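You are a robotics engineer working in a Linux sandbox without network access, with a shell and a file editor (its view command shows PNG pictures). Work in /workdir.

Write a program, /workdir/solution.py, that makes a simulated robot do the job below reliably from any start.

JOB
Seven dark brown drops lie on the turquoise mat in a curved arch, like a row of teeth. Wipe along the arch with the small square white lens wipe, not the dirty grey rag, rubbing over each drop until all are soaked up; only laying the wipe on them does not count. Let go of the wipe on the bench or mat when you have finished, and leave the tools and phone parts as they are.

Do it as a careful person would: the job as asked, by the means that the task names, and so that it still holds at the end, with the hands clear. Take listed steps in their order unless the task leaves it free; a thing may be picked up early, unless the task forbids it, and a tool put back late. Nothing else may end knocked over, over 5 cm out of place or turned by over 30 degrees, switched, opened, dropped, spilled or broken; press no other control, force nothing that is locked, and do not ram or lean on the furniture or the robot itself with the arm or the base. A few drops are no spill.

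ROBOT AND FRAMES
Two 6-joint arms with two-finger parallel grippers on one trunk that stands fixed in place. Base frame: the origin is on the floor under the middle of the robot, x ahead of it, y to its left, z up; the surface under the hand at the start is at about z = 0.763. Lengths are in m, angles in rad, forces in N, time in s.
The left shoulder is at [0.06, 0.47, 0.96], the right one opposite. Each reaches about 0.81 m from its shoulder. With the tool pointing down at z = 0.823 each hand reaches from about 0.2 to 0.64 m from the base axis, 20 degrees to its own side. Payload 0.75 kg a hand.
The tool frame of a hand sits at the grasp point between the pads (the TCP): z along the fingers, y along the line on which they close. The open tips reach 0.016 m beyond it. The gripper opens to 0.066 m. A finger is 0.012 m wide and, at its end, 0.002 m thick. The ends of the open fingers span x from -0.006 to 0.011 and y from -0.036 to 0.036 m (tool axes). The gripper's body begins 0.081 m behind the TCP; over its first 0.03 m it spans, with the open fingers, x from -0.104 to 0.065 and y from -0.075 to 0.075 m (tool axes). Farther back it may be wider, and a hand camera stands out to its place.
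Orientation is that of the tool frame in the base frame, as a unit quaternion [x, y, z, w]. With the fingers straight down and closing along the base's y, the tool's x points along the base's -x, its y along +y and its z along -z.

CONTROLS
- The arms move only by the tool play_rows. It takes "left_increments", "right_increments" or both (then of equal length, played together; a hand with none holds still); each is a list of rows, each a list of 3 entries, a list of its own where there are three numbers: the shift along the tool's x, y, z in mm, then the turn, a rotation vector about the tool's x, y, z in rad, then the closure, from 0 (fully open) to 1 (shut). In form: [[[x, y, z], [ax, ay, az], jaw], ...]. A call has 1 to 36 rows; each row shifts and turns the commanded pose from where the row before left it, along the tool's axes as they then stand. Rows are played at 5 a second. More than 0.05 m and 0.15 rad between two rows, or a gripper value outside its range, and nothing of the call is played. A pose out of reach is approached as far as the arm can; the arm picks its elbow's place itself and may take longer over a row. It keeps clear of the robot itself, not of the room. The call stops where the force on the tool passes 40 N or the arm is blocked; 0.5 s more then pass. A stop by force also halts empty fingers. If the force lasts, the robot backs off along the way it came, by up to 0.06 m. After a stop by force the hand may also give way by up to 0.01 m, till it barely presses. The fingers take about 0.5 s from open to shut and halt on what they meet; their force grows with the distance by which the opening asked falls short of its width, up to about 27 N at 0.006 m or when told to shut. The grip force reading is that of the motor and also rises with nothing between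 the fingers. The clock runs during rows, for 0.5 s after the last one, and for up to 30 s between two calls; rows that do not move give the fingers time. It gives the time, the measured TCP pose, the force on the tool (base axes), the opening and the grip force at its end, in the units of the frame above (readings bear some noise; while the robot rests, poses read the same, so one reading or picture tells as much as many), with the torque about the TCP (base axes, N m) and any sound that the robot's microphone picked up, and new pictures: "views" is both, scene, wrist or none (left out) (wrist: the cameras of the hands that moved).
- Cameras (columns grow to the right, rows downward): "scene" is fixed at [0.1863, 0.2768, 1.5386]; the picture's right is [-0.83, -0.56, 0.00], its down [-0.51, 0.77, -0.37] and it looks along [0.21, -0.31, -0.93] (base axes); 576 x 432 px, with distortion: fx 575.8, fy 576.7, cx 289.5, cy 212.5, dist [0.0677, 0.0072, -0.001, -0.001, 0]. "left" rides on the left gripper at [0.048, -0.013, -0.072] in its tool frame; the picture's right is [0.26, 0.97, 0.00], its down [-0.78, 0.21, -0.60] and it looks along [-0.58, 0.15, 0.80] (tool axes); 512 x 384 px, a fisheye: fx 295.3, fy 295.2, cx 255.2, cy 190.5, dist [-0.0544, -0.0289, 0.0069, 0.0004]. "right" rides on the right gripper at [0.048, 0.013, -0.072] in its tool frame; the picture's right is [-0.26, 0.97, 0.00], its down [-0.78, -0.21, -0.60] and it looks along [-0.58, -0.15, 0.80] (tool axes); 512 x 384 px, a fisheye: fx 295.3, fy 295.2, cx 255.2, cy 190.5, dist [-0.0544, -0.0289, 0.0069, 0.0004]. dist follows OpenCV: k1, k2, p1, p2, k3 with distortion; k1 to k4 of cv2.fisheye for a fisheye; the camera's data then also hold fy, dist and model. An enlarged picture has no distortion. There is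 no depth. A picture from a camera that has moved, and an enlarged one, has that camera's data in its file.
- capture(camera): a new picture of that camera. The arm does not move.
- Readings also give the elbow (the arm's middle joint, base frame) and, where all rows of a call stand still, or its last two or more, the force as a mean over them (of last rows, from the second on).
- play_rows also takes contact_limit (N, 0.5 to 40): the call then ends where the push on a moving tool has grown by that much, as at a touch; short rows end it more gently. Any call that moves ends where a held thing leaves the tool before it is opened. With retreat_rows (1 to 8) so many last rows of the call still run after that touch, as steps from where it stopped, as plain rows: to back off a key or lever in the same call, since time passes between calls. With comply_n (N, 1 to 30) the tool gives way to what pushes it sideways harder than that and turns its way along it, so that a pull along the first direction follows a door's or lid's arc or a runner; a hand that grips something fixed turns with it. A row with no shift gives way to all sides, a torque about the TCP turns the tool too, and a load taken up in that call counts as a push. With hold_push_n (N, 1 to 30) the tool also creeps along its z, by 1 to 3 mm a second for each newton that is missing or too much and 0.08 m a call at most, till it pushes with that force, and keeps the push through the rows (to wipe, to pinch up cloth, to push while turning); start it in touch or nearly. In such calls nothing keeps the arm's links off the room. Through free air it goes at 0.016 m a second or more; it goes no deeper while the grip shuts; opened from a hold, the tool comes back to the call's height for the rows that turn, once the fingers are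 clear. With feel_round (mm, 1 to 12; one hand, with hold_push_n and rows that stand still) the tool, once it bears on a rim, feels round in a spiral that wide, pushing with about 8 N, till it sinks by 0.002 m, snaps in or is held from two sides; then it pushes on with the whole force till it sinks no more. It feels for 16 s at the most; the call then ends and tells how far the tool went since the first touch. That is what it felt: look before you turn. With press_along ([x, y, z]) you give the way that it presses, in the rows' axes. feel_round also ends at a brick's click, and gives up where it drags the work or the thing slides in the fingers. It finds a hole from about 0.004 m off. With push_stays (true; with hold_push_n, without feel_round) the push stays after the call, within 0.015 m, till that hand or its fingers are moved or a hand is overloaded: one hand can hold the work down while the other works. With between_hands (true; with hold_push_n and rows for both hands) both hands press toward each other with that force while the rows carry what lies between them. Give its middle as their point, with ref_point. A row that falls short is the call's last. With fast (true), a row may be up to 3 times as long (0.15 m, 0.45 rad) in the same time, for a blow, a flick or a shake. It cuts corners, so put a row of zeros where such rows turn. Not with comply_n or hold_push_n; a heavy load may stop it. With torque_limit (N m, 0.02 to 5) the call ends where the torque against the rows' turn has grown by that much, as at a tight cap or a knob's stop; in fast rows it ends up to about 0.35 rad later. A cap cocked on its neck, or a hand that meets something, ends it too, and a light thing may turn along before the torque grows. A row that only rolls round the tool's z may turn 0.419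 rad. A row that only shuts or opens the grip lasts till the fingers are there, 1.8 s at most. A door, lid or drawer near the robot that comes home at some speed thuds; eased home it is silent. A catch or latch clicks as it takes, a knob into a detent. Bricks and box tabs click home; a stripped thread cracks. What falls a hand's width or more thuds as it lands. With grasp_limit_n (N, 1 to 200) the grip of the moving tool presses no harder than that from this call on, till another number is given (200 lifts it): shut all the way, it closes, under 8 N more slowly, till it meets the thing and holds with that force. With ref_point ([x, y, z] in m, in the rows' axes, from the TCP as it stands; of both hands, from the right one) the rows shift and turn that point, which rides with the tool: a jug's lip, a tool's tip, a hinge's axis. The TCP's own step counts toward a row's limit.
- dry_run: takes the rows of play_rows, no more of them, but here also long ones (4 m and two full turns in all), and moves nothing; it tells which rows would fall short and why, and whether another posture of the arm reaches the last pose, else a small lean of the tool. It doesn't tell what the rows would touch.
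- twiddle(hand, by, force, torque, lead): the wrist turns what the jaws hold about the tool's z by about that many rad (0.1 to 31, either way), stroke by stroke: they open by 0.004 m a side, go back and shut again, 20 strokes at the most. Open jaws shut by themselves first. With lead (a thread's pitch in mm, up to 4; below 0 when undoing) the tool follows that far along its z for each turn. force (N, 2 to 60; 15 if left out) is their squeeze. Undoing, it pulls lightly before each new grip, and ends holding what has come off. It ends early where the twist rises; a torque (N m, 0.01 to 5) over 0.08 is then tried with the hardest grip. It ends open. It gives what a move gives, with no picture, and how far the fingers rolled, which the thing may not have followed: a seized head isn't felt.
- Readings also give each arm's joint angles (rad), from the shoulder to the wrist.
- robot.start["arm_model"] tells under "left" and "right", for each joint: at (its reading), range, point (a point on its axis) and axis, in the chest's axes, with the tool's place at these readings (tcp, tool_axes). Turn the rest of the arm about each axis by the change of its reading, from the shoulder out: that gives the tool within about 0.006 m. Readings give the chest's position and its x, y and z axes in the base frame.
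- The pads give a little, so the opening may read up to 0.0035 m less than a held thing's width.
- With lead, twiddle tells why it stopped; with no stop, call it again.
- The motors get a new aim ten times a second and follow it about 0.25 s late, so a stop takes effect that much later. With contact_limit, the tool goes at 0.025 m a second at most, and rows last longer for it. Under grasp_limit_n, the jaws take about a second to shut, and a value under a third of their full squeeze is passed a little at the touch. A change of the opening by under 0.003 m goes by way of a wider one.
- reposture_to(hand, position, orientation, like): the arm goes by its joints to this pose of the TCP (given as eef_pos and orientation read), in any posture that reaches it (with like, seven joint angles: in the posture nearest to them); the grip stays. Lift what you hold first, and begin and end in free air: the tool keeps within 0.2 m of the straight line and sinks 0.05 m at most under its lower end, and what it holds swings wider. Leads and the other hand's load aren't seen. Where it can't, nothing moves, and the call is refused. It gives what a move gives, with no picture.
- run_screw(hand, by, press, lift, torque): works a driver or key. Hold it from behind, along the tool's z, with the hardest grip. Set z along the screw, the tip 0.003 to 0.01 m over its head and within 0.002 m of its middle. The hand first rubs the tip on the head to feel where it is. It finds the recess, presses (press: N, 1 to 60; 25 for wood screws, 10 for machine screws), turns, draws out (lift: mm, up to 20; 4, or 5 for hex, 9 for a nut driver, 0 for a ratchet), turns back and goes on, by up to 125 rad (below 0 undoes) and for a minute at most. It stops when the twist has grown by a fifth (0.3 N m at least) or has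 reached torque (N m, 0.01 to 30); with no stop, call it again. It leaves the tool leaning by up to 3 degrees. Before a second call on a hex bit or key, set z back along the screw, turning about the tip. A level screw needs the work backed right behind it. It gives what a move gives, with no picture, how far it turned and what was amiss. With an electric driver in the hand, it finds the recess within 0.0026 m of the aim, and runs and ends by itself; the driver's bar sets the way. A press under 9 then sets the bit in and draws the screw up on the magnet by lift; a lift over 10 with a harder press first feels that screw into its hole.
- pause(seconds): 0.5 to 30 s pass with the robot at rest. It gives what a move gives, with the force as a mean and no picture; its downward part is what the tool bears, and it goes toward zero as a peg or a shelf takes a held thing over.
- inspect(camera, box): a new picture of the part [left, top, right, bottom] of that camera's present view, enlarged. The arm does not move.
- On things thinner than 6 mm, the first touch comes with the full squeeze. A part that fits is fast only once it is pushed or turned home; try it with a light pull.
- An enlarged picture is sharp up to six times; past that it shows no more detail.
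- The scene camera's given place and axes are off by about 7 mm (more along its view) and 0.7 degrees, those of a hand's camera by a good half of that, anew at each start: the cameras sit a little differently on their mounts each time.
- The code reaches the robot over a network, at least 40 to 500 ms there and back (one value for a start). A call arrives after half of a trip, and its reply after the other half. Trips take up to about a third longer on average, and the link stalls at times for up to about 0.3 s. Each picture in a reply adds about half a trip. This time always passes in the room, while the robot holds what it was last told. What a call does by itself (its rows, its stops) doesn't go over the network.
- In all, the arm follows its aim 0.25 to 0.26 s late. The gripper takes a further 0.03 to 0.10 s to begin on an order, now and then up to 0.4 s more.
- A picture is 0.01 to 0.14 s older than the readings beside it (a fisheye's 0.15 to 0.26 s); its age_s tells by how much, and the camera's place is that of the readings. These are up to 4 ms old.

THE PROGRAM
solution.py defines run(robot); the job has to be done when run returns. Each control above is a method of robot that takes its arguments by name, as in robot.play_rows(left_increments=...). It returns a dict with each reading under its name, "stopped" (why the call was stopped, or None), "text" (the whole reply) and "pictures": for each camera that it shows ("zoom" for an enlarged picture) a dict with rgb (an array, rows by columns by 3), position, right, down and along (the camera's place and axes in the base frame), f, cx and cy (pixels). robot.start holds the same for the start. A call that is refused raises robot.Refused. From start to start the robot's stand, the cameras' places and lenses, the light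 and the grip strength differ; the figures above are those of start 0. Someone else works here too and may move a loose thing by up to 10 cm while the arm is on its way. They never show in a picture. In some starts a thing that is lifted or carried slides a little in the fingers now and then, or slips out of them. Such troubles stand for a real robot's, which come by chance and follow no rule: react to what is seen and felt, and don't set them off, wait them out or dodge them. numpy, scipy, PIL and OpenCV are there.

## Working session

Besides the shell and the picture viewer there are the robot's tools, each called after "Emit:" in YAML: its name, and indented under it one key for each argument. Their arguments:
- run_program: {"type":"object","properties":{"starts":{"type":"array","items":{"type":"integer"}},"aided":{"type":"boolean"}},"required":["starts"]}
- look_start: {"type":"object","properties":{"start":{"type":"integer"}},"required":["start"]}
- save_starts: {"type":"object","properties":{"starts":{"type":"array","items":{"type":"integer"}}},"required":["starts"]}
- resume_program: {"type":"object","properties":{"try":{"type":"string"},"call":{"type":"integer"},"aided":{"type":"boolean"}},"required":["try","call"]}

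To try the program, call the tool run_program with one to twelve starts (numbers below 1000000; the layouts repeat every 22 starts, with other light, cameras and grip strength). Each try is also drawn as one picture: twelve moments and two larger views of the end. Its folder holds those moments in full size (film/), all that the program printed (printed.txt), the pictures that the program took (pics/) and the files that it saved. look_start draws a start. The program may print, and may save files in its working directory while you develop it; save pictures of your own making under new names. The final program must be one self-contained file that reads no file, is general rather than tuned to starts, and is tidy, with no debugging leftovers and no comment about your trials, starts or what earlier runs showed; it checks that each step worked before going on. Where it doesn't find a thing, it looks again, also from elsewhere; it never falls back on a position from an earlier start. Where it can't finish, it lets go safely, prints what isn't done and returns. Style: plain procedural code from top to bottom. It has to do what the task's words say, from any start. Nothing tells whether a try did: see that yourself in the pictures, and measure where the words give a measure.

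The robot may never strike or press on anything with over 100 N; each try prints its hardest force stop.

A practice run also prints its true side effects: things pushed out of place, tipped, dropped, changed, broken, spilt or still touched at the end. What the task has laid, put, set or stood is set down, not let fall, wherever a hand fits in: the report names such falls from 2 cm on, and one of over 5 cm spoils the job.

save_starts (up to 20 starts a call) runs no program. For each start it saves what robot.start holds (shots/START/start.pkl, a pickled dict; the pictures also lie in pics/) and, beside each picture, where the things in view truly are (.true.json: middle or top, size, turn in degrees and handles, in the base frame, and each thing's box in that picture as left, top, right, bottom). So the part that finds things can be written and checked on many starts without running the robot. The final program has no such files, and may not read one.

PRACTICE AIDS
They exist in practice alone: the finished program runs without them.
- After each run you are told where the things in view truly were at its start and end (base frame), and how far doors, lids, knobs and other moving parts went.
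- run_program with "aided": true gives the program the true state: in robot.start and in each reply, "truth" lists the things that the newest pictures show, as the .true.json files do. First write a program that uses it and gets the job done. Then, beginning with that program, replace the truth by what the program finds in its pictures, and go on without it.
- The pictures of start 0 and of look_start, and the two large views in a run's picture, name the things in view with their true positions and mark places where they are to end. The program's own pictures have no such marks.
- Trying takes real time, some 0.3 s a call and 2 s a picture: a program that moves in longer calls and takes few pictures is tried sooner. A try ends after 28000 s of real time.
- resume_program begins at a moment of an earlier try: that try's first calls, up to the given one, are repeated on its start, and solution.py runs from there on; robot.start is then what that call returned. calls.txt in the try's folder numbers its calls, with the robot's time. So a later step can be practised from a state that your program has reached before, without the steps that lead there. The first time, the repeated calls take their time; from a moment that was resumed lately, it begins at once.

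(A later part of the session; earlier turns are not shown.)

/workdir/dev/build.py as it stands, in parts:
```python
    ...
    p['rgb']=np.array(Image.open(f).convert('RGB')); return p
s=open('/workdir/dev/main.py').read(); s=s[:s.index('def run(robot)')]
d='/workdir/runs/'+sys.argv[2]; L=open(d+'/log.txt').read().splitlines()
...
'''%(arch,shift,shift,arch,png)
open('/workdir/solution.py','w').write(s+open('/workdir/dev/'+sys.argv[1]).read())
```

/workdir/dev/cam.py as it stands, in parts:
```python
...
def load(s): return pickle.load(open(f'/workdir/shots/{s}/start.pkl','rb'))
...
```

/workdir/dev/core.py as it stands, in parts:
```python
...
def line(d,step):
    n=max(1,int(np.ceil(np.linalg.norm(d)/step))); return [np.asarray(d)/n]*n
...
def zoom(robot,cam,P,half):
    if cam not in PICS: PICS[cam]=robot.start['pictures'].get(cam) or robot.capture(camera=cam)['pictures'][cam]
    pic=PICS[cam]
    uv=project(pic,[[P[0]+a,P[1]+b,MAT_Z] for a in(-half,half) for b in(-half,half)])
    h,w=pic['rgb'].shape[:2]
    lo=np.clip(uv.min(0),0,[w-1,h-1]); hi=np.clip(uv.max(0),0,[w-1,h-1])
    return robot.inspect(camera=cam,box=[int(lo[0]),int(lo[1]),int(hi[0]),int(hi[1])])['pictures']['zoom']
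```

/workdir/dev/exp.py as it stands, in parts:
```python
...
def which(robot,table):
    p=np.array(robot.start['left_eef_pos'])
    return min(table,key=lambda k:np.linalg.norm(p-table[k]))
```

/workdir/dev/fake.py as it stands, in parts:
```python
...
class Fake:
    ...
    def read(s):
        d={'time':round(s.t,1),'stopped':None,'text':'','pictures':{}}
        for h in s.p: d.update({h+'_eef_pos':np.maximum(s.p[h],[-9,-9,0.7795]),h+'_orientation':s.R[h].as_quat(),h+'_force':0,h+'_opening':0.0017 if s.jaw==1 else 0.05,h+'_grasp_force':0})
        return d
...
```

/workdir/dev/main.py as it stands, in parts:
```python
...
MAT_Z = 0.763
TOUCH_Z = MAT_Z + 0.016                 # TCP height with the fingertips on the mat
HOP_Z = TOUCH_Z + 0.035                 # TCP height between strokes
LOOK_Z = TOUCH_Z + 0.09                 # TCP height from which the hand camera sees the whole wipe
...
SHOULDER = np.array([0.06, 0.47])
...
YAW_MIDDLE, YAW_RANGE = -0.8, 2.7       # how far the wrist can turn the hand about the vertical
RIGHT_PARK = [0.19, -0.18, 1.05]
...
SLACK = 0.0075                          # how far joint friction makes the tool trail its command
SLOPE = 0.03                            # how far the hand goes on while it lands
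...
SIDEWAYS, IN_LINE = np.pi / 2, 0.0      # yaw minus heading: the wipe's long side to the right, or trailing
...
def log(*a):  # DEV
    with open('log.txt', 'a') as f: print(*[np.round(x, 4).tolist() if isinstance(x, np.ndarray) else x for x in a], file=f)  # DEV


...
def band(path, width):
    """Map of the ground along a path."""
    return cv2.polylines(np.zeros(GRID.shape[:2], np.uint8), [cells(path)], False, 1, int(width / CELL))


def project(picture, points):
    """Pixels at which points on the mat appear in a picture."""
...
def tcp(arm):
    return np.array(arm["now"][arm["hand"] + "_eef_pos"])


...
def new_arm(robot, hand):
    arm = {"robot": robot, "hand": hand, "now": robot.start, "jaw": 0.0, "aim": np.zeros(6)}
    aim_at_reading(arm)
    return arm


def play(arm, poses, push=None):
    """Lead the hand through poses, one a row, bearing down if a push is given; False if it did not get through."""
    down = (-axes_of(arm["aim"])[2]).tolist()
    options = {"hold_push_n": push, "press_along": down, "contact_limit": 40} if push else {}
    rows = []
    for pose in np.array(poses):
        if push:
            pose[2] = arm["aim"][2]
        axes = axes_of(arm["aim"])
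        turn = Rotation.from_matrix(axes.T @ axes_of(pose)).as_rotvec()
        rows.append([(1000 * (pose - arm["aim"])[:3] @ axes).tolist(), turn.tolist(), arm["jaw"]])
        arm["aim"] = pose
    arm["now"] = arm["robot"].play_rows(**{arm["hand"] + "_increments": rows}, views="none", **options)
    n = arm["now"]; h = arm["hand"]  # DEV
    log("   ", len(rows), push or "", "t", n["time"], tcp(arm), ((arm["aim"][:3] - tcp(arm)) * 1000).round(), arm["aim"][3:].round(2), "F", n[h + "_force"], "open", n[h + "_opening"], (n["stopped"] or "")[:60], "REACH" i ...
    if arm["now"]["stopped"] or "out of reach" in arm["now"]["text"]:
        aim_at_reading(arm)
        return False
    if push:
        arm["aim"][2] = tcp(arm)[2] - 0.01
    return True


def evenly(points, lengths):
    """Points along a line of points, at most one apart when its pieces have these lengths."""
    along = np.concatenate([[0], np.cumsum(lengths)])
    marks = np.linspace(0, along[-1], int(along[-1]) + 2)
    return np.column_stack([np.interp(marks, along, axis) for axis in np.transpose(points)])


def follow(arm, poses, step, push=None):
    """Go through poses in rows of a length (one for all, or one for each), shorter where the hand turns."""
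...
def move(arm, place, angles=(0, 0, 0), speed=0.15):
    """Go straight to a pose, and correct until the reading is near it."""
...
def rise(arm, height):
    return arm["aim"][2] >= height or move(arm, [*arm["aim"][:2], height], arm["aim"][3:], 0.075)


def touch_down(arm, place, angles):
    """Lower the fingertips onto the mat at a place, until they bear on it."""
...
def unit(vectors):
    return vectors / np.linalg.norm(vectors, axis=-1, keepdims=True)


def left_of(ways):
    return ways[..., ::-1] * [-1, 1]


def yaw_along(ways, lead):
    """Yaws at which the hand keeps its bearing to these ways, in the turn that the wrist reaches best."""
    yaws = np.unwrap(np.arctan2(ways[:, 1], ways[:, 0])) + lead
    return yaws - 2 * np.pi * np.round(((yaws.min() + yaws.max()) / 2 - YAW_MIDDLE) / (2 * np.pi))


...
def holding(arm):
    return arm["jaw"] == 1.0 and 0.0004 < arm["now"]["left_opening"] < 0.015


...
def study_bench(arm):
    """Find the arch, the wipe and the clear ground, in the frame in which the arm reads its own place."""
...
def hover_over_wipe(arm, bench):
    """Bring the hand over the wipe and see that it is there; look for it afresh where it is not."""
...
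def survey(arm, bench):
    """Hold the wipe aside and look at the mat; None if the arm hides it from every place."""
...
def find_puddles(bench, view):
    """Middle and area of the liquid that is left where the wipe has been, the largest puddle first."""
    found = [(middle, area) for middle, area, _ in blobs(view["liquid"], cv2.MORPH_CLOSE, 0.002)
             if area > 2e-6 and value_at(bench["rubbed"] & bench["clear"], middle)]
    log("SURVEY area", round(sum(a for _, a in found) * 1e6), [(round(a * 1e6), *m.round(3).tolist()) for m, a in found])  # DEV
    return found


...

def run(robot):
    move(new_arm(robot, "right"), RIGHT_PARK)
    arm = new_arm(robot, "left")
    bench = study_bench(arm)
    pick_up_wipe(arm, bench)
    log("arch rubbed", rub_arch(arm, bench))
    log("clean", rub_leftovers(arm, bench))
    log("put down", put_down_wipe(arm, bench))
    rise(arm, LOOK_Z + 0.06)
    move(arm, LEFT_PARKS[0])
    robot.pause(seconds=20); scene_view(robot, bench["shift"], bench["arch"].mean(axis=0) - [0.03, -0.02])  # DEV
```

```bash
cd /workdir; python - <<'E'
import sys; sys.path.insert(0,'dev')
import main as M, numpy as np, cv2, json
from PIL import Image, ImageDraw
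def lp(f):
    j=json.load(open(f[:-4]+'.json')); p={k:(np.array(v) if isinstance(v,list) else v) for k,v in j.items()}
    p['rgb']=np.array(Image.open(f).convert('RGB')); return p
p=lp('runs/020_start7/pics/003_scene.png'); shift=np.array([0.0105,-0.0048])
res=0.0005; x1,y1=0.54,0.36; W,H=1000,600
gy,gx=np.meshgrid(y1-res*np.arange(W),x1-res*np.arange(H))
uv=M.project(p,np.dstack([gx,gy])-shift).astype(np.float32)
I=Image.fromarray(cv2.remap(p['rgb'],uv[...,0],uv[...,1],cv2.INTER_CUBIC)); D=ImageDraw.Draw(I)
for x in np.arange(0.25,0.55,0.05): D.line([(0,(x1-x)/res),(W,(x1-x)/res)],fill=(255,255,0)); D.text((2,(x1-x)/res),'%.2f'%x,fill=(255,255,0))
for y in np.arange(-0.1,0.36,0.05): D.line([((y1-y)/res,0),((y1-y)/res,H)],fill=(255,255,0)); D.text(((y1-y)/res+2,2),'%.2f'%y,fill=(255,255,0))
a=np.linspace(-1.5,0,100)
for off,col in (((0,0),'red'),((0.05,0),'magenta'),((0.05,-0.05),'orange')):
    D.line([((y1-(0.47+0.62*np.sin(t)-off[1]))/res,(x1-(0.06+0.62*np.cos(t)-off[0]))/res) for t in a],fill=col)
I.save('/tmp/a.png')
E
```

```text
(no output)
```

View /tmp/a.png

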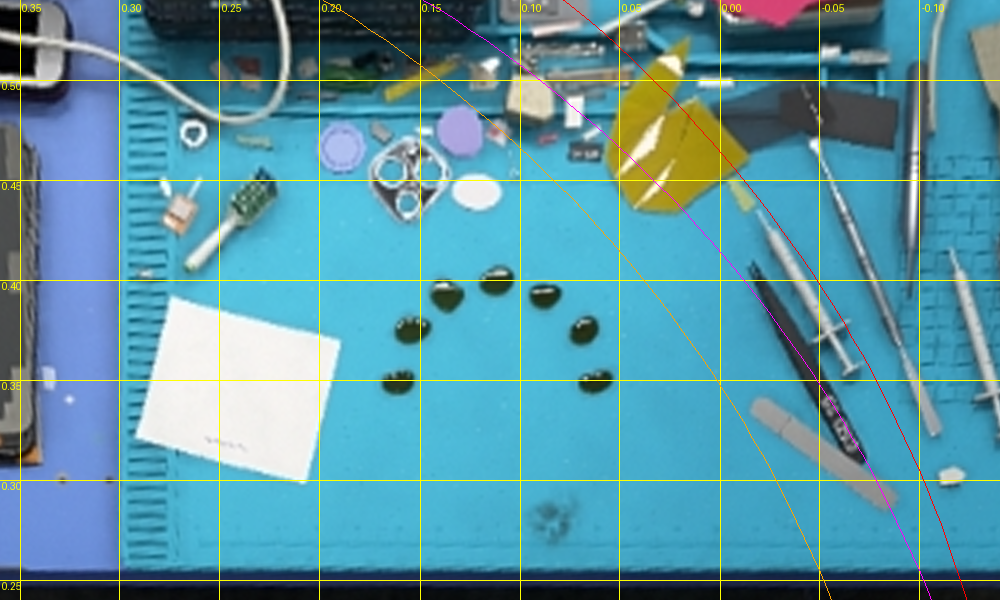

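```bash
cd /workdir; cat > dev/whole.py <<'E'
"""whole.py EXP start...: solution.py = main.py without run() + variant() by start + experiment"""
import sys,pickle,numpy as np
s=open('/workdir/dev/main.py').read(); s=s[:s.index('def run(robot)')]
T=[np.round(pickle.load(open('/workdir/shots/%s/start.pkl'%k,'rb'))['left_eef_pos'],4).tolist() for k in sys.argv[2:]]
s+='''
def variant(robot):
    v = int(np.argmin(np.linalg.norm(np.array(%s) - robot.start["left_eef_pos"], axis=1))); log("variant", v); return v
'''%T
open('/workdir/solution.py','w').write(s+open('/workdir/dev/'+sys.argv[1]).read())
E
cat > dev/x15.py <<'E'
def pinch_at(arm, bench, spot, jaw):
    for lean in (0, -0.05, 0.05, -0.09, 0.09):
        arm["jaw"] = 0.0
        rise(arm, LOOK_Z)
        if not hover_over_wipe(arm, bench): return False
        arm["jaw"] = jaw
        if touch_down(arm, bench["wipe"] + [0.004, -0.004] + spot, (lean, 0, 0)):
            arm["jaw"] = 1.0
            play(arm, [arm["aim"]] * 3)
            rise(arm, HOP_Z)
            log("PINCH", lean, holding(arm), arm["now"]["left_opening"])
            if holding(arm): return True
def drag(arm, path, speeds, height, lead=SIDEWAYS, shots=True):
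    path = np.array(path); log("GLIDE", path)
    marks = np.column_stack([path, np.broadcast_to(speeds, len(path))])
    marks = evenly(marks, np.linalg.norm(np.diff(path, axis=0), axis=1) / 0.002)
    points, steps = marks[:, :2], marks[:, 2] / 5
    ways = unit(gaussian_filter1d(np.gradient(points, axis=0), 5, axis=0, mode="nearest"))
    outward = unit(points - SHOULDER)
    lean = outward * np.clip(4 * (np.linalg.norm(points - SHOULDER, axis=1, keepdims=True) - 0.53), 0, 0.3)
    aims = points - (TOUCH_Z - MAT_Z) * lean
    for axis in (outward, left_of(outward)):
        aims += SLACK * axis * np.clip(3 * (ways * axis).sum(axis=1, keepdims=True), -1, 1)
    yaws = np.clip(yaw_along(ways, lead), YAW_MIDDLE - YAW_RANGE, YAW_MIDDLE + YAW_RANGE)
    z = np.full(len(aims), TOUCH_Z - 0.004) if not height else TOUCH_Z + height + 0.004 - 0.006 * np.clip(3 * (ways * outward).sum(axis=1), -1, 1)
    poses = np.column_stack([aims, z, lean[:, 1], -lean[:, 0], yaws])
    rise(arm, HOP_Z); move(arm, [*aims[0] - SLOPE * ways[0], HOP_Z], poses[0, 3:]); follow(arm, poses[0], 0.01)
    side = left_of(ways[0])
    poses[:, :2] += side * np.clip((aims[0] - SLACK * ways[0] - tcp(arm)[:2]) @ side, -0.01, 0.01)
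    P = np.vstack([arm["aim"], poses[1:]]); c = np.diff(P, axis=0)
    rows = evenly(P, np.maximum(np.linalg.norm(c[:, :2], axis=1) / steps[1:], np.linalg.norm(c[:, 3:], axis=1) / 0.135))[1:]
    for part in np.split(rows, range(len(rows) % 36 or 36, len(rows), 36)):
        if not play(arm, part, None if height else 2): break
        if shots: arm["robot"].capture(camera="left")
    rise(arm, HOP_Z)
def loop(bench, offset, lane, first=0, end=0.09, straight=False):
    arch = bench["arch"]; across = unit(arch[0] - arch[-1]); inward = left_of(across)
    line = arch + offset * unit(arch - (arch[0] + arch[-1]) / 2)
    if straight:
        x = arch.mean(axis=0) + 0.003 * inward
        r = (lane + 0.024) / 2; a = np.radians(np.arange(0, 181, 30))[:, None]
        c = x - 0.045 * across + r * inward
        return np.array([x + 0.08 * across, *(x + k * across for k in (0.05, 0.03, 0.01, -0.01, -0.03)), *(c - r * np.cos(a) * inward - r * np.sin(a) * across), arch[0] + lane * inward + end * across])
    turn = np.radians([0, 30, 60, 90])[:, None]
    bend = line[-1] + (lane - 0.035) * inward + 0.035 * (np.sin(turn) * inward + (1 - np.cos(turn)) * across)
    return np.array([line[0] + 0.025 * inward, *line, *bend, arch[0] + lane * inward + end * across])[first:]
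def run(robot):
    v = variant(robot)
    move(new_arm(robot, "right"), RIGHT_PARK)
    arm = new_arm(robot, "left"); bench = study_bench(arm)
    spot, jaw, height, offset, straight = [((0.008, -0.024), 0.5, 0, -0.004, False), ((0.008, -0.024), 0.5, 0.008, -0.004, False),
                                           ((-0.005, -0.022), 0.5, 0.008, 0, True), ((0.012, -0.028), 0.6, 0, 0, False)][v]
    if v == 0: spot = (0.0, -0.022)
    if not pinch_at(arm, bench, np.array(spot), jaw): return
    path = loop(bench, offset, 0.045, straight=straight); bench["rubbed"] |= band(path, 0.12)
    drag(arm, path, np.where(np.arange(len(path)) < 7, 0.012, 0.025), height)
    find_puddles(bench, survey(arm, bench))
    drag(arm, loop(bench, offset, 0.035, first=0 if straight else 3, straight=straight), 0.025, height)
    find_puddles(bench, survey(arm, bench))
E
sed -i 's/, "contact_limit": 40} if push/} if push/' dev/main.py; grep -n "options = " dev/main.py; python dev/whole.py x15.py 1 4 10 13; python -c "import ast;ast.parse(open('solution.py').read())"
```

```text
173:    options = {"hold_push_n": push, "press_along": down} if push else {}
```

Emit:
run_program:
  starts: [1,4,10,13]

```text
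start 1: the program ran to its end; ended at 82 s after 39 calls; force stops 1, the hardest at 40 N; side effects: wipe is still touched; picture: runs/036_start1/film.png
truly, at the start (base frame, m): lens wipe middle [0.34, 0.24, 0.764], its own corners [[0.315, 0.292, 0.767], [0.293, 0.207, 0.763], [0.365, 0.189, 0.764], [0.386, 0.274, 0.766]], 100% lying open; steel spatula middle [0.308, -0.054, 0.765], turned 54.0 degrees; black tweezers arm middle [0.346, -0.049, 0.767], turned to 3.0 degrees (shut 3.0, open 0.0); black tweezers middle [0.353, -0.045, 0.764], turned 29.0 degrees; glue syringe plunger middle [0.367, -0.057, 0.766], slid to 0.0 (shut 0.0, open 0.019); glue syringe middle [0.399, -0.039, 0.766], turned -150.0 degrees; glue crumb middle [0.297, -0.119, 0.764], turned -90.0 degrees; steel spudger middle [0.392, -0.08, 0.766], turned 23.0 degrees; tape scrap middle [0.44, -0.014, 0.763], turned -90.0 degrees; flux syringe plunger middle [0.337, -0.14, 0.766], slid to 0.0 (shut 0.0, open 0.019); flux syringe middle [0.374, -0.129, 0.766], turned -164.0 degrees; crumpled tape middle [0.469, 0.019, 0.773], turned -91.0 degrees; memory card middle [0.461, 0.066, 0.763], turned -90.0 degrees; plastic disc middle [0.441, 0.12, 0.763], turned -90.0 degrees; spray pump middle [0.585, 0.427, 0.924], slid to -0.0 (shut 0.0, open 0.006); thermal pad middle [0.479, 0.072, 0.768], turned -90.0 degrees
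truly, at the end (base frame, m): lens wipe middle [0.313, 0.27, 0.814], its own corners [[0.312, 0.285, 0.779], [0.305, 0.267, 0.818], [0.334, 0.268, 0.829], [0.311, 0.262, 0.787]], 10% lying open; film tab middle [0.347, 0.336, 0.76], turned -90.0 degrees; toothbrush head middle [0.423, 0.244, 0.769], turned -43.0 degrees; backlight panel middle [0.376, 0.375, 0.761], turned -177.0 degrees; open phone frame middle [0.385, 0.378, 0.765], turned 179.0 degrees; new screen middle [0.392, 0.38, 0.769], turned -178.0 degrees; lens ring middle [0.469, 0.263, 0.764], turned -90.0 degrees; circuit strip middle [0.466, 0.233, 0.763], turned -90.0 degrees; round pry pick middle [0.463, 0.188, 0.764], turned -90.0 degrees; tape wad middle [0.291, 0.442, 0.761], turned -90.0 degrees; camera bezel middle [0.447, 0.154, 0.764], turned -90.0 degrees; warranty label middle [0.496, 0.234, 0.763], turned -90.0 degrees; connector cover middle [0.499, 0.249, 0.763], turned -90.0 degrees; earthing clip middle [0.495, 0.216, 0.766], turned -90.0 degrees; antenna strip middle [0.489, 0.2, 0.763], turned -90.0 degrees; plastic shim middle [0.47, 0.168, 0.764], turned -90.0 degrees
truly, parts that move: black tweezers arm turns from 3 (shut) to 0 (open) degrees: 3 at the start, 3 to 3 on the way, 3 at the end; glue syringe plunger slides from 0 (shut) to 19 (open) mm: 0 at the start, 0 to 0 on the way, 0 at the end; flux syringe plunger slides from 0 (shut) to 19 (open) mm: 0 at the start, 0 to 0 on the way, 0 at the end; spray pump slides from 0 (shut) to 6 (open) mm: -0 at the start, -0 to -0 on the way, -0 at the end; laminator lid turns from 0 (shut) to 100 (open) degrees: -0 at the start, -0 to -0 on the way, -0 at the end; three key slides from 0 (shut) to 1 (open) mm: -0 at the start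, -0 to -0 on the way, -0 at the end; six key slides from 0 (shut) to 1 (open) mm: -0 at the start, -0 to -0 on the way, -0 at the end; nine key slides from 0 (shut) to 1 (open) mm: -0 at the start, -0 to -0 on the way, -0 at the end

start 4: the program ran to its end; ended at 116 s after 62 calls; force stops 0; side effects: wipe is still touched; picture: runs/036_start4/film.png
truly, at the start (base frame, m): lens wipe middle [0.34, 0.24, 0.764], its own corners [[0.315, 0.292, 0.767], [0.293, 0.206, 0.763], [0.365, 0.189, 0.764], [0.386, 0.274, 0.766]], 100% lying open; laminator lid middle [0.386, 0.602, 0.861], turned to -0.0 degrees (shut 0.0, open 100.0); spray pump middle [0.585, 0.427, 0.924], slid to -0.0 (shut 0.0, open 0.006); laminator power switch middle [0.247, 0.575, 0.809], turned to -12.0 degrees (shut -12.0, open 12.0); vacuum laminator middle [0.385, 0.602, 0.806], turned -90.0 degrees; tape wad middle [0.291, 0.442, 0.761], turned -90.0 degrees; contact strip middle [0.294, 0.427, 0.76], turned -90.0 degrees; steel spatula middle [0.308, -0.054, 0.765], turned 54.0 degrees; contact strip middle [0.288, 0.429, 0.76], turned -90.0 degrees; black tweezers arm middle [0.346, -0.049, 0.767], turned to 3.0 degrees (shut 3.0, open 0.0); new screen middle [0.393, 0.38, 0.769], turned -178.0 degrees; black tweezers middle [0.353, -0.045, 0.764], turned 29.0 degrees; laminator start button middle [0.251, 0.62, 0.81], slid to -0.0 (shut 0.0, open 0.002); open phone frame middle [0.385, 0.378, 0.765], turned 179.0 degrees; glue syringe plunger middle [0.367, -0.058, 0.766], slid to 0.0 (shut 0.0, open 0.019); backlight panel middle [0.377, 0.375, 0.761], turned -177.0 degrees
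truly, at the end (base frame, m): lens wipe middle [0.334, 0.287, 0.827], its own corners [[0.328, 0.298, 0.79], [0.33, 0.284, 0.82], [0.351, 0.285, 0.845], [0.344, 0.279, 0.806]], 11% lying open; film tab middle [0.347, 0.336, 0.76], turned -90.0 degrees; side key middle [0.397, 0.287, 0.766], turned -90.0 degrees; backlight panel middle [0.377, 0.375, 0.761], turned -177.0 degrees; charging port flex middle [0.434, 0.266, 0.766], turned -118.0 degrees; new screen middle [0.393, 0.38, 0.769], turned -178.0 degrees; open phone frame middle [0.385, 0.378, 0.765], turned 179.0 degrees; frame clip middle [0.441, 0.277, 0.765], turned -90.0 degrees; toothbrush head middle [0.423, 0.244, 0.769], turned -43.0 degrees; lens ring middle [0.469, 0.263, 0.764], turned -90.0 degrees; circuit strip middle [0.466, 0.233, 0.763], turned -90.0 degrees; contact strip middle [0.294, 0.427, 0.76], turned -90.0 degrees; contact strip middle [0.288, 0.429, 0.76], turned -90.0 degrees; tape wad middle [0.291, 0.442, 0.761], turned -90.0 degrees; round pry pick middle [0.463, 0.188, 0.764], turned -90.0 degrees; connector cover middle [0.499, 0.249, 0.763], turned -90.0 degrees
truly, parts that move: laminator lid turns from 0 (shut) to 100 (open) degrees: -0 at the start, -0 to -0 on the way, -0 at the end; spray pump slides from 0 (shut) to 6 (open) mm: -0 at the start, -0 to -0 on the way, -0 at the end; laminator power switch turns from -12 (shut) to 12 (open) degrees: -12 at the start, -12 to -12 on the way, -12 at the end; black tweezers arm turns from 3 (shut) to 0 (open) degrees: 3 at the start, 3 to 3 on the way, 3 at the end; laminator start button slides from 0 (shut) to 2 (open) mm: -0 at the start, -0 to -0 on the way, -0 at the end; glue syringe plunger slides from 0 (shut) to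 19 (open) mm: 0 at the start, 0 to 0 on the way, 0 at the end; nine key slides from 0 (shut) to 1 (open) mm: -0 at the start, -0 to -0 on the way, -0 at the end; six key slides from 0 (shut) to 1 (open) mm: -0 at the start, -0 to -0 on the way, -0 at the end

start 10: the program ran to its end; ended at 131 s after 75 calls; force stops 0; side effects: wipe is still touched; picture: runs/036_start10/film.png
truly, at the start (base frame, m): lens wipe middle [0.34, 0.24, 0.764], its own corners [[0.315, 0.292, 0.767], [0.293, 0.206, 0.763], [0.365, 0.189, 0.764], [0.386, 0.274, 0.766]], 100% lying open; laminator lid middle [0.386, 0.602, 0.861], turned to -0.0 degrees (shut 0.0, open 100.0); steel spatula middle [0.308, -0.054, 0.765], turned 54.0 degrees; black tweezers arm middle [0.346, -0.049, 0.767], turned to 3.0 degrees (shut 3.0, open 0.0); black tweezers middle [0.353, -0.045, 0.764], turned 29.0 degrees; glue syringe plunger middle [0.367, -0.058, 0.766], slid to 0.0 (shut 0.0, open 0.019); glue syringe middle [0.399, -0.039, 0.766], turned -150.0 degrees; vacuum laminator middle [0.385, 0.602, 0.806], turned -90.0 degrees; laminator power switch middle [0.247, 0.575, 0.809], turned to -12.0 degrees (shut -12.0, open 12.0); tape wad middle [0.291, 0.442, 0.761], turned -90.0 degrees; new screen middle [0.393, 0.38, 0.769], turned -178.0 degrees; glue crumb middle [0.297, -0.119, 0.764], turned -90.0 degrees; steel spudger middle [0.392, -0.08, 0.766], turned 23.0 degrees; open phone frame middle [0.385, 0.378, 0.765], turned 179.0 degrees; tape scrap middle [0.44, -0.014, 0.763], turned -90.0 degrees; backlight panel middle [0.377, 0.375, 0.761], turned -177.0 degrees
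truly, at the end (base frame, m): lens wipe middle [0.353, 0.27, 0.816], its own corners [[0.357, 0.265, 0.778], [0.353, 0.277, 0.795], [0.362, 0.268, 0.852], [0.347, 0.268, 0.798]], 6% lying open; side key middle [0.397, 0.287, 0.766], turned -90.0 degrees; film tab middle [0.347, 0.336, 0.76], turned -90.0 degrees; charging port flex middle [0.434, 0.266, 0.766], turned -118.0 degrees; toothbrush head middle [0.423, 0.244, 0.769], turned -43.0 degrees; frame clip middle [0.441, 0.277, 0.765], turned -90.0 degrees; backlight panel middle [0.377, 0.375, 0.761], turned -177.0 degrees; new screen middle [0.393, 0.38, 0.769], turned -178.0 degrees; open phone frame middle [0.385, 0.378, 0.765], turned 179.0 degrees; lens ring middle [0.469, 0.263, 0.764], turned -90.0 degrees; circuit strip middle [0.466, 0.233, 0.763], turned -90.0 degrees; round pry pick middle [0.463, 0.188, 0.764], turned -90.0 degrees; warranty label middle [0.496, 0.234, 0.763], turned -90.0 degrees; connector cover middle [0.499, 0.249, 0.763], turned -90.0 degrees; earthing clip middle [0.496, 0.216, 0.766], turned -90.0 degrees; camera bezel middle [0.447, 0.154, 0.764], turned -90.0 degrees
truly, parts that move: laminator lid turns from 0 (shut) to 100 (open) degrees: -0 at the start, -0 to -0 on the way, -0 at the end; black tweezers arm turns from 3 (shut) to 0 (open) degrees: 3 at the start, 3 to 3 on the way, 3 at the end; glue syringe plunger slides from 0 (shut) to 19 (open) mm: 0 at the start, 0 to 0 on the way, 0 at the end; laminator power switch turns from -12 (shut) to 12 (open) degrees: -12 at the start, -12 to -12 on the way, -12 at the end; spray pump slides from 0 (shut) to 6 (open) mm: -0 at the start, -0 to -0 on the way, -0 at the end

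start 13: the program ran to its end; ended at 105 s after 52 calls; force stops 0; side effects: wipe is still touched; picture: runs/036_start13/film.png
truly, at the start (base frame, m): lens wipe middle [0.34, 0.24, 0.764], its own corners [[0.315, 0.292, 0.767], [0.293, 0.206, 0.763], [0.365, 0.189, 0.764], [0.386, 0.274, 0.766]], 100% lying open; laminator lid middle [0.386, 0.602, 0.861], turned to -0.0 degrees (shut 0.0, open 100.0); black tweezers arm middle [0.346, -0.049, 0.767], turned to 3.0 degrees (shut 3.0, open 0.0); glue syringe plunger middle [0.367, -0.058, 0.766], slid to 0.0 (shut 0.0, open 0.019); glue syringe middle [0.399, -0.039, 0.766], turned -150.0 degrees; black tweezers middle [0.353, -0.045, 0.764], turned 29.0 degrees; steel spatula middle [0.308, -0.054, 0.765], turned 54.0 degrees; steel spudger middle [0.392, -0.08, 0.766], turned 23.0 degrees; tape scrap middle [0.44, -0.014, 0.763], turned -90.0 degrees; crumpled tape middle [0.469, 0.019, 0.773], turned -91.0 degrees; polariser film middle [0.478, -0.028, 0.769], turned -90.0 degrees; flux syringe middle [0.374, -0.129, 0.766], turned -164.0 degrees; vacuum laminator middle [0.385, 0.602, 0.806], turned -90.0 degrees; glue crumb middle [0.297, -0.119, 0.764], turned -90.0 degrees; laminator power switch middle [0.247, 0.575, 0.809], turned to -12.0 degrees (shut -12.0, open 12.0); flux syringe plunger middle [0.337, -0.14, 0.766], slid to 0.0 (shut 0.0, open 0.019)
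truly, at the end (base frame, m): lens wipe middle [0.317, 0.27, 0.811], its own corners [[0.324, 0.279, 0.775], [0.331, 0.259, 0.8], [0.332, 0.268, 0.841], [0.316, 0.275, 0.795]], 9% lying open; side key middle [0.397, 0.287, 0.766], turned -90.0 degrees; film tab middle [0.347, 0.336, 0.76], turned -90.0 degrees; charging port flex middle [0.434, 0.266, 0.766], turned -118.0 degrees; toothbrush head middle [0.423, 0.244, 0.769], turned -43.0 degrees; frame clip middle [0.441, 0.277, 0.765], turned -90.0 degrees; backlight panel middle [0.377, 0.375, 0.761], turned -177.0 degrees; open phone frame middle [0.385, 0.378, 0.765], turned 179.0 degrees; new screen middle [0.393, 0.38, 0.769], turned -178.0 degrees; lens ring middle [0.469, 0.263, 0.764], turned -90.0 degrees; circuit strip middle [0.466, 0.233, 0.763], turned -90.0 degrees; contact strip middle [0.294, 0.427, 0.76], turned -90.0 degrees; round pry pick middle [0.463, 0.188, 0.764], turned -90.0 degrees; contact strip middle [0.288, 0.429, 0.76], turned -90.0 degrees; camera bezel middle [0.447, 0.154, 0.764], turned -90.0 degrees; warranty label middle [0.496, 0.234, 0.763], turned -90.0 degrees
truly, parts that move: laminator lid turns from 0 (shut) to 100 (open) degrees: -0 at the start, -0 to -0 on the way, -0 at the end; black tweezers arm turns from 3 (shut) to 0 (open) degrees: 3 at the start, 3 to 3 on the way, 3 at the end; glue syringe plunger slides from 0 (shut) to 19 (open) mm: 0 at the start, 0 to 0 on the way, 0 at the end; laminator power switch turns from -12 (shut) to 12 (open) degrees: -12 at the start, -12 to -12 on the way, -12 at the end; flux syringe plunger slides from 0 (shut) to 19 (open) mm: 0 at the start, 0 to 0 on the way, 0 at the end; spray pump slides from 0 (shut) to 6 (open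) mm: -0 at the start, -0 to -0 on the way, -0 at the end; laminator start button slides from 0 (shut) to 2 (open) mm: -0 at the start, -0 to -0 on the way, -0 at the end; nine key slides from 0 (shut) to 1 (open) mm: -0 at the start, -0 to -0 on the way, -0 at the end
```

```bash
cd /workdir; for s in 1 4 10 13; do echo "== $s"; grep -E "variant|PINCH|SURVEY|stop|force" runs/036_start$s/log.txt | cut -c1-220; done; python dev/ov.py 036_start1:1: 036_start4:1: 036_start10:1: 036_start13:1: | grep start; cat > dev/wr.py <<'E'
"""wr.py n RUN...: last n wrist pictures of each run, one row each"""
import sys,glob
from PIL import Image
n=int(sys.argv[1]); R=sys.argv[2:]; w,h=1560//n,int(1560//n*0.6)
O=Image.new('RGB',(w*n,h*len(R)))
for r,d in enumerate(R):
    fs=sorted(glob.glob('/workdir/runs/'+d+'/pics/*_left.png'),key=lambda f:int(f.split('/')[-1].split('_')[0]))[-n:]
    for k,f in enumerate(fs): O.paste(Image.open(f).crop((40,10,490,280)).resize((w,h)),(w*k,h*r))
O.save('/tmp/a.png')
E
python dev/wr.py 6 036_start1 036_start4 036_start10 036_start13
```

```text
== 1
variant 0
PINCH 0 True 0.0016
SURVEY area 634 [(472, 0.34, 0.075), (105, 0.394, 0.117), (47, 0.321, 0.166), (10, 0.353, 0.095)]
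    36 2 t 75.6 [0.3107, 0.1449, 0.7816] [-6.0, 120.0, -11.0] [-0.0, -0.0, -3.14] F [-5.9, 9.1, 0.0] open 0.0017 stopped in row 17 (left hand): the force on the tool passed   ['stopped in row 17 (left hand)']
SURVEY area 547 [(406, 0.342, 0.078), (54, 0.323, 0.168), (45, 0.31, 0.102), (42, 0.393, 0.117)]
== 4
variant 1
PINCH 0 False 0.0
PINCH -0.05 False 0.0001
PINCH 0.05 True 0.0019
SURVEY area 796 [(423, 0.349, 0.097), (172, 0.392, 0.149), (130, 0.403, 0.125), (41, 0.322, 0.11), (25, 0.393, 0.103), (5, 0.385, 0.076)]
SURVEY area 154 [(73, 0.404, 0.128), (44, 0.318, 0.11), (10, 0.4, 0.149), (10, 0.339, 0.242), (9, 0.358, 0.126), (8, 0.341, 0.085)]
== 10
variant 2
PINCH 0 False 0.0002
PINCH -0.05 False 0.0
PINCH 0.05 False 0.0001
PINCH -0.09 True 0.0008
SURVEY area 440 [(184, 0.352, 0.076), (97, 0.333, 0.163), (52, 0.4, 0.107), (45, 0.406, 0.091), (30, 0.355, 0.159), (16, 0.331, 0.177), (12, 0.389, 0.136), (4, 0.384, 0.063)]
SURVEY area 327 [(230, 0.333, 0.161), (53, 0.404, 0.096), (43, 0.331, 0.242)]
== 13
variant 3
PINCH 0 False 0.0002
PINCH -0.05 True 0.0016
SURVEY area 692 [(274, 0.332, 0.14), (183, 0.396, 0.11), (173, 0.374, 0.064), (47, 0.363, 0.107), (14, 0.349, 0.078)]
SURVEY area 465 [(201, 0.335, 0.144), (140, 0.375, 0.064), (93, 0.317, 0.163), (32, 0.334, 0.109)]
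/036_start1/1 n 4 area 645 aOD 655 near sites 610
/036_start1/2 n 4 area 552 aOD 536 near sites 442
/036_start4/1 n 6 area 891 aOD 817 near sites 289
/036_start4/2 n 7 area 188 aOD 147 near sites 62
036_start10/1 n 8 area 465 aOD 394 near sites 119
036_start10/2 n 4 area 331 aOD 272 near sites 45
036_start13/1 n 5 area 722 aOD 732 near sites 348
036_start13/2 n 4 area 485 aOD 440 near sites 138
```

View /tmp/o.png

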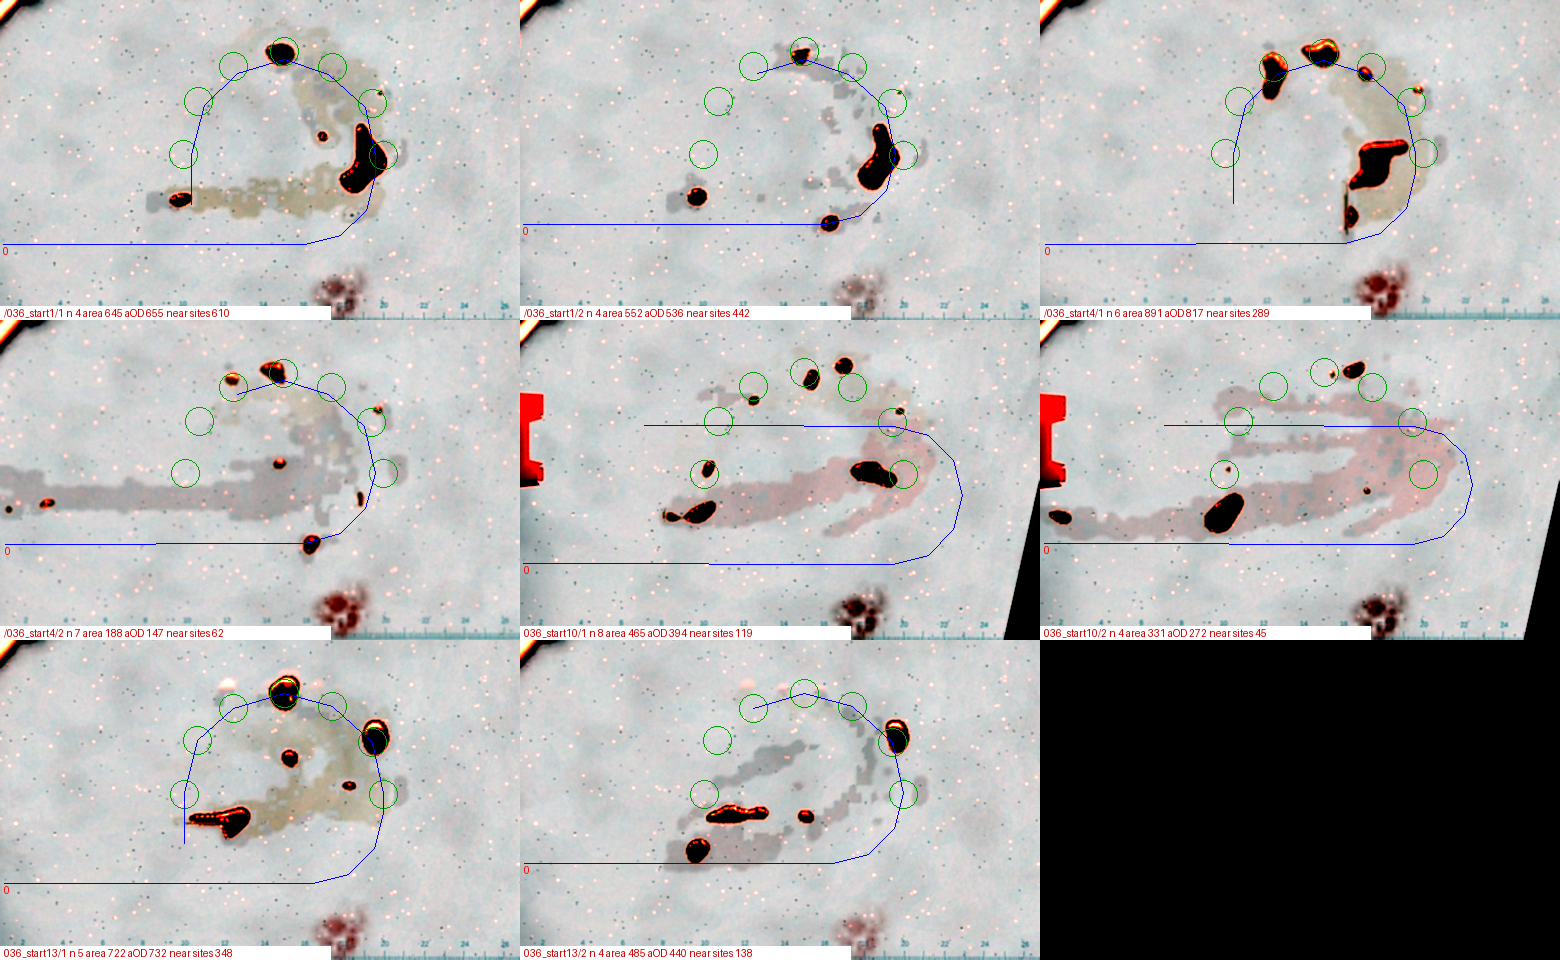

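View /tmp/a.png

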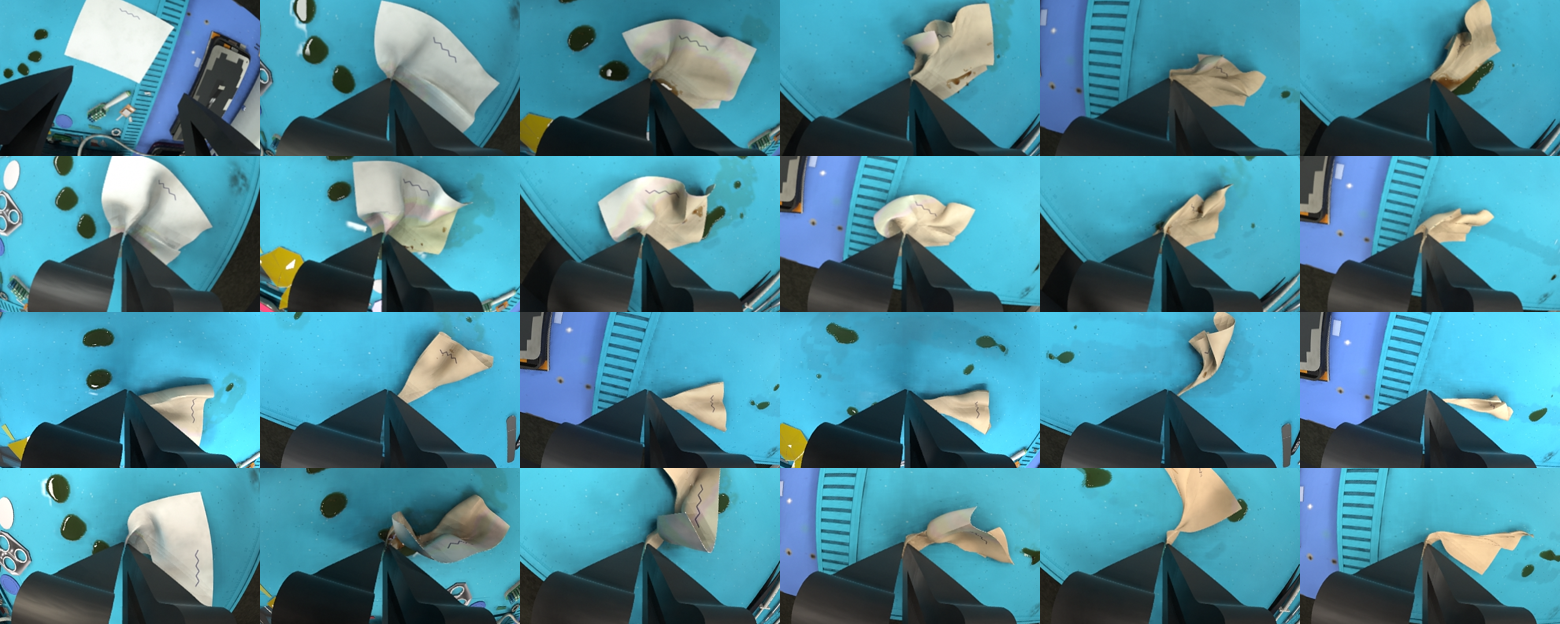

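```bash
cd /workdir; python - <<'E'
from PIL import Image; import glob
T=[]
for d,sel in (('011_start2',[-12,-7,-3,-1]),('013_start2',[-8,-5,-2,-1]),('014_start2',[-18,-7,-3,-1])):
    fs=sorted(glob.glob('/workdir/runs/'+d+'/pics/*zoom.png'),key=lambda f:int(f.split('/')[-1].split('_')[0]))
    T+=[fs[k] for k in sel]
print([t.split('/')[-1] for t in T])
O=Image.new('RGB',(4*390,3*280))
for k,f in enumerate(T): O.paste(Image.open(f).resize((390,280)),(390*(k%4),280*(k//4)))
O.save('/tmp/a.png')
E
sed -n '/^def run/,$p' runs/011_start2/solution.py | cut -c1-170 | head -14;  sed -n '/^def run/,$p' runs/013_start2/solution.py | cut -c1-170 | head -24
```

```text
def run(robot):
    mid=[0.41,0.115]
    for k in range(4):
        for _ in range(2): robot.pause(seconds=30)
        zoom(robot,'scene',mid,0.08)
    L=new_arm(robot,'left'); L['jaw']=0.65
    g=np.array([0.42,0.05])
    go(L,[*g,0.85],down(0)); go(L,[*g,0.80],tol=0.003);  go(L,[*g,0.7835],tol=0.0015,step=0.004); show('low',L); robot.capture(camera='left')
    play(L,[[0,0,0]]*2,jaw=1.0,grasp_limit_n=1); show('close',L)
    go(L,[*g,0.80],step=0.004); show('up',L)
    go(L,[0.39,0.0,0.81],step=0.004); go(L,[0.36,0.0,0.86],step=0.005); show('up',L); robot.capture(camera='right')
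    go(L,[0.33,0.12,0.87]); robot.pause(seconds=3); robot.capture(camera='right')
    away(L,np.array([0.39,0.24]),mid,robot)
def run(robot):
    mid=[0.41,0.115]; c=np.array([0.39,0.24])
    L=new_arm(robot,'left'); L['jaw']=1.0
    g=np.array([0.388,0.158])
    go(L,[*tcp(L)[:2],0.90]); go(L,[*g,0.87],down(0)); go(L,[*g,0.82],tol=0.003,step=0.01);  go(L,[*g,0.786],tol=0.002,step=0.004); show('low',L); robot.capture(camera='l
    robot.pause(seconds=30); robot.capture(camera='left')
    lift(L,0.07); away(L,c,mid,robot)
    go(L,[*g,0.85]); go(L,[*g,0.79],tol=0.004); play(L,[[0,0,0]],grasp_limit_n=200); touch(L,12)
    for rep in range(3):
        t=np.linspace(0,1,37); P=0.022*np.stack([np.sin(4*np.pi*t),np.sin(2*np.pi*t)],-1)
        play(L,[[*d,0] for d in np.diff(P,axis=0)],hold_push_n=12); show('rub',L)
    robot.capture(camera='left')
    lift(L,0.07); away(L,c,mid,robot)
    g=np.array([0.36,0.12])
    go(L,[*g,0.85]); go(L,[*g,0.79],tol=0.004); touch(L,2)
    play(L,[[0,0,0]]*3,jaw=0.3); robot.capture(camera='left')
    for yaw in (0,0.8,1.5):
        lift(L,0.04); go(L,[*g,0.82],down(yaw),jaw=0.1); robot.capture(camera='left'); go(L,[*g,0.79],tol=0.004); touch(L,3)
        play(L,[[0,0,0]]*3,jaw=1.0,hold_push_n=3); show('squeeze',L); robot.pause(seconds=5); robot.capture(camera='left')
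        if yaw<1: play(L,[[0,0,0]]*3,jaw=0.3)
    lift(L,0.07); go(L,L['aim'],down(0)); away(L,c,mid,robot)Traceback (most recent call last):
  File "<stdin>", line 5, in <module>
IndexError: list index out of range
```

View /tmp/a.png

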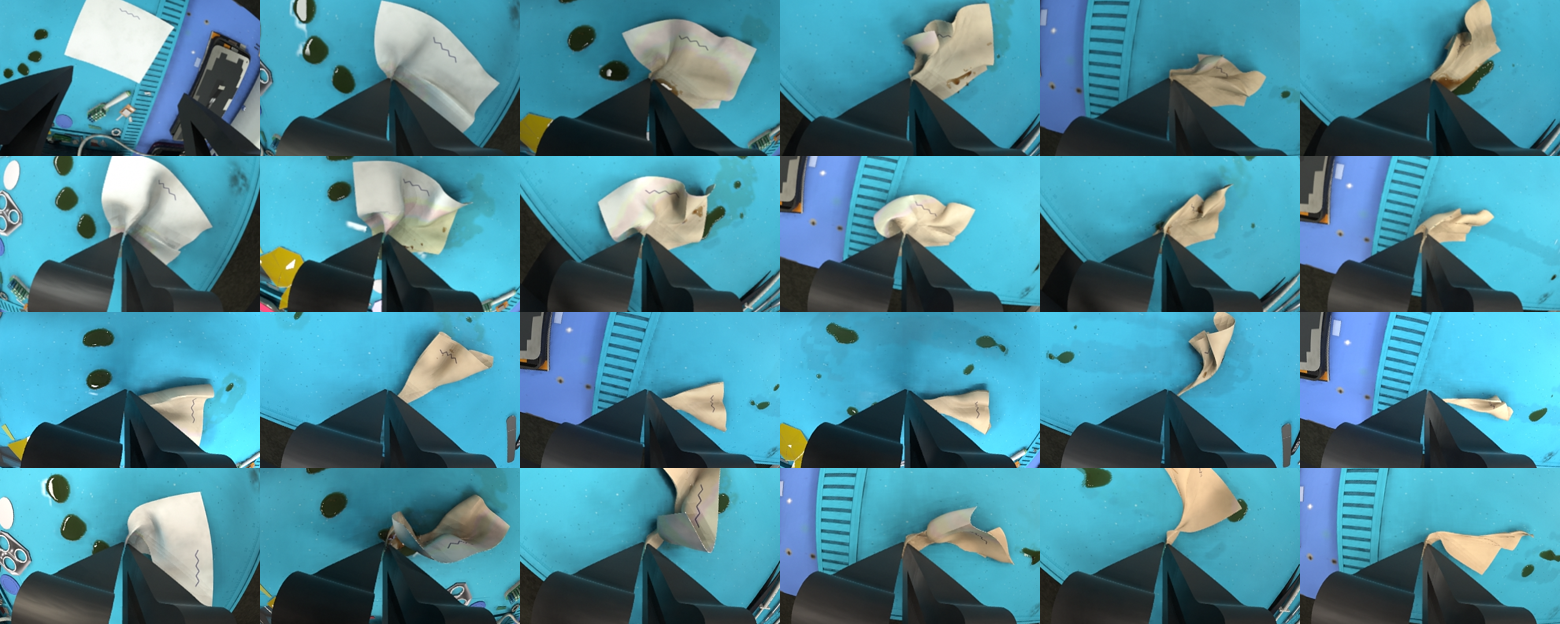

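```bash
cd /workdir; python - <<'E'
from PIL import Image; import glob
T=[]
for d,sel in (('011_start2',[-2,-1]),('013_start2',[-1]),('014_start2',[-1])):
    fs=sorted(glob.glob('/workdir/runs/'+d+'/pics/*zoom.png'),key=lambda f:int(f.split('/')[-1].split('_')[0]))
    T+=[fs[k] for k in sel]
O=Image.new('RGB',(4*390,290))
for k,f in enumerate(T): O.paste(Image.open(f).resize((390,290)),(390*(k%4),280*(k//4)))
O.save('/tmp/a.png')
E
```

```text
(no output)
```

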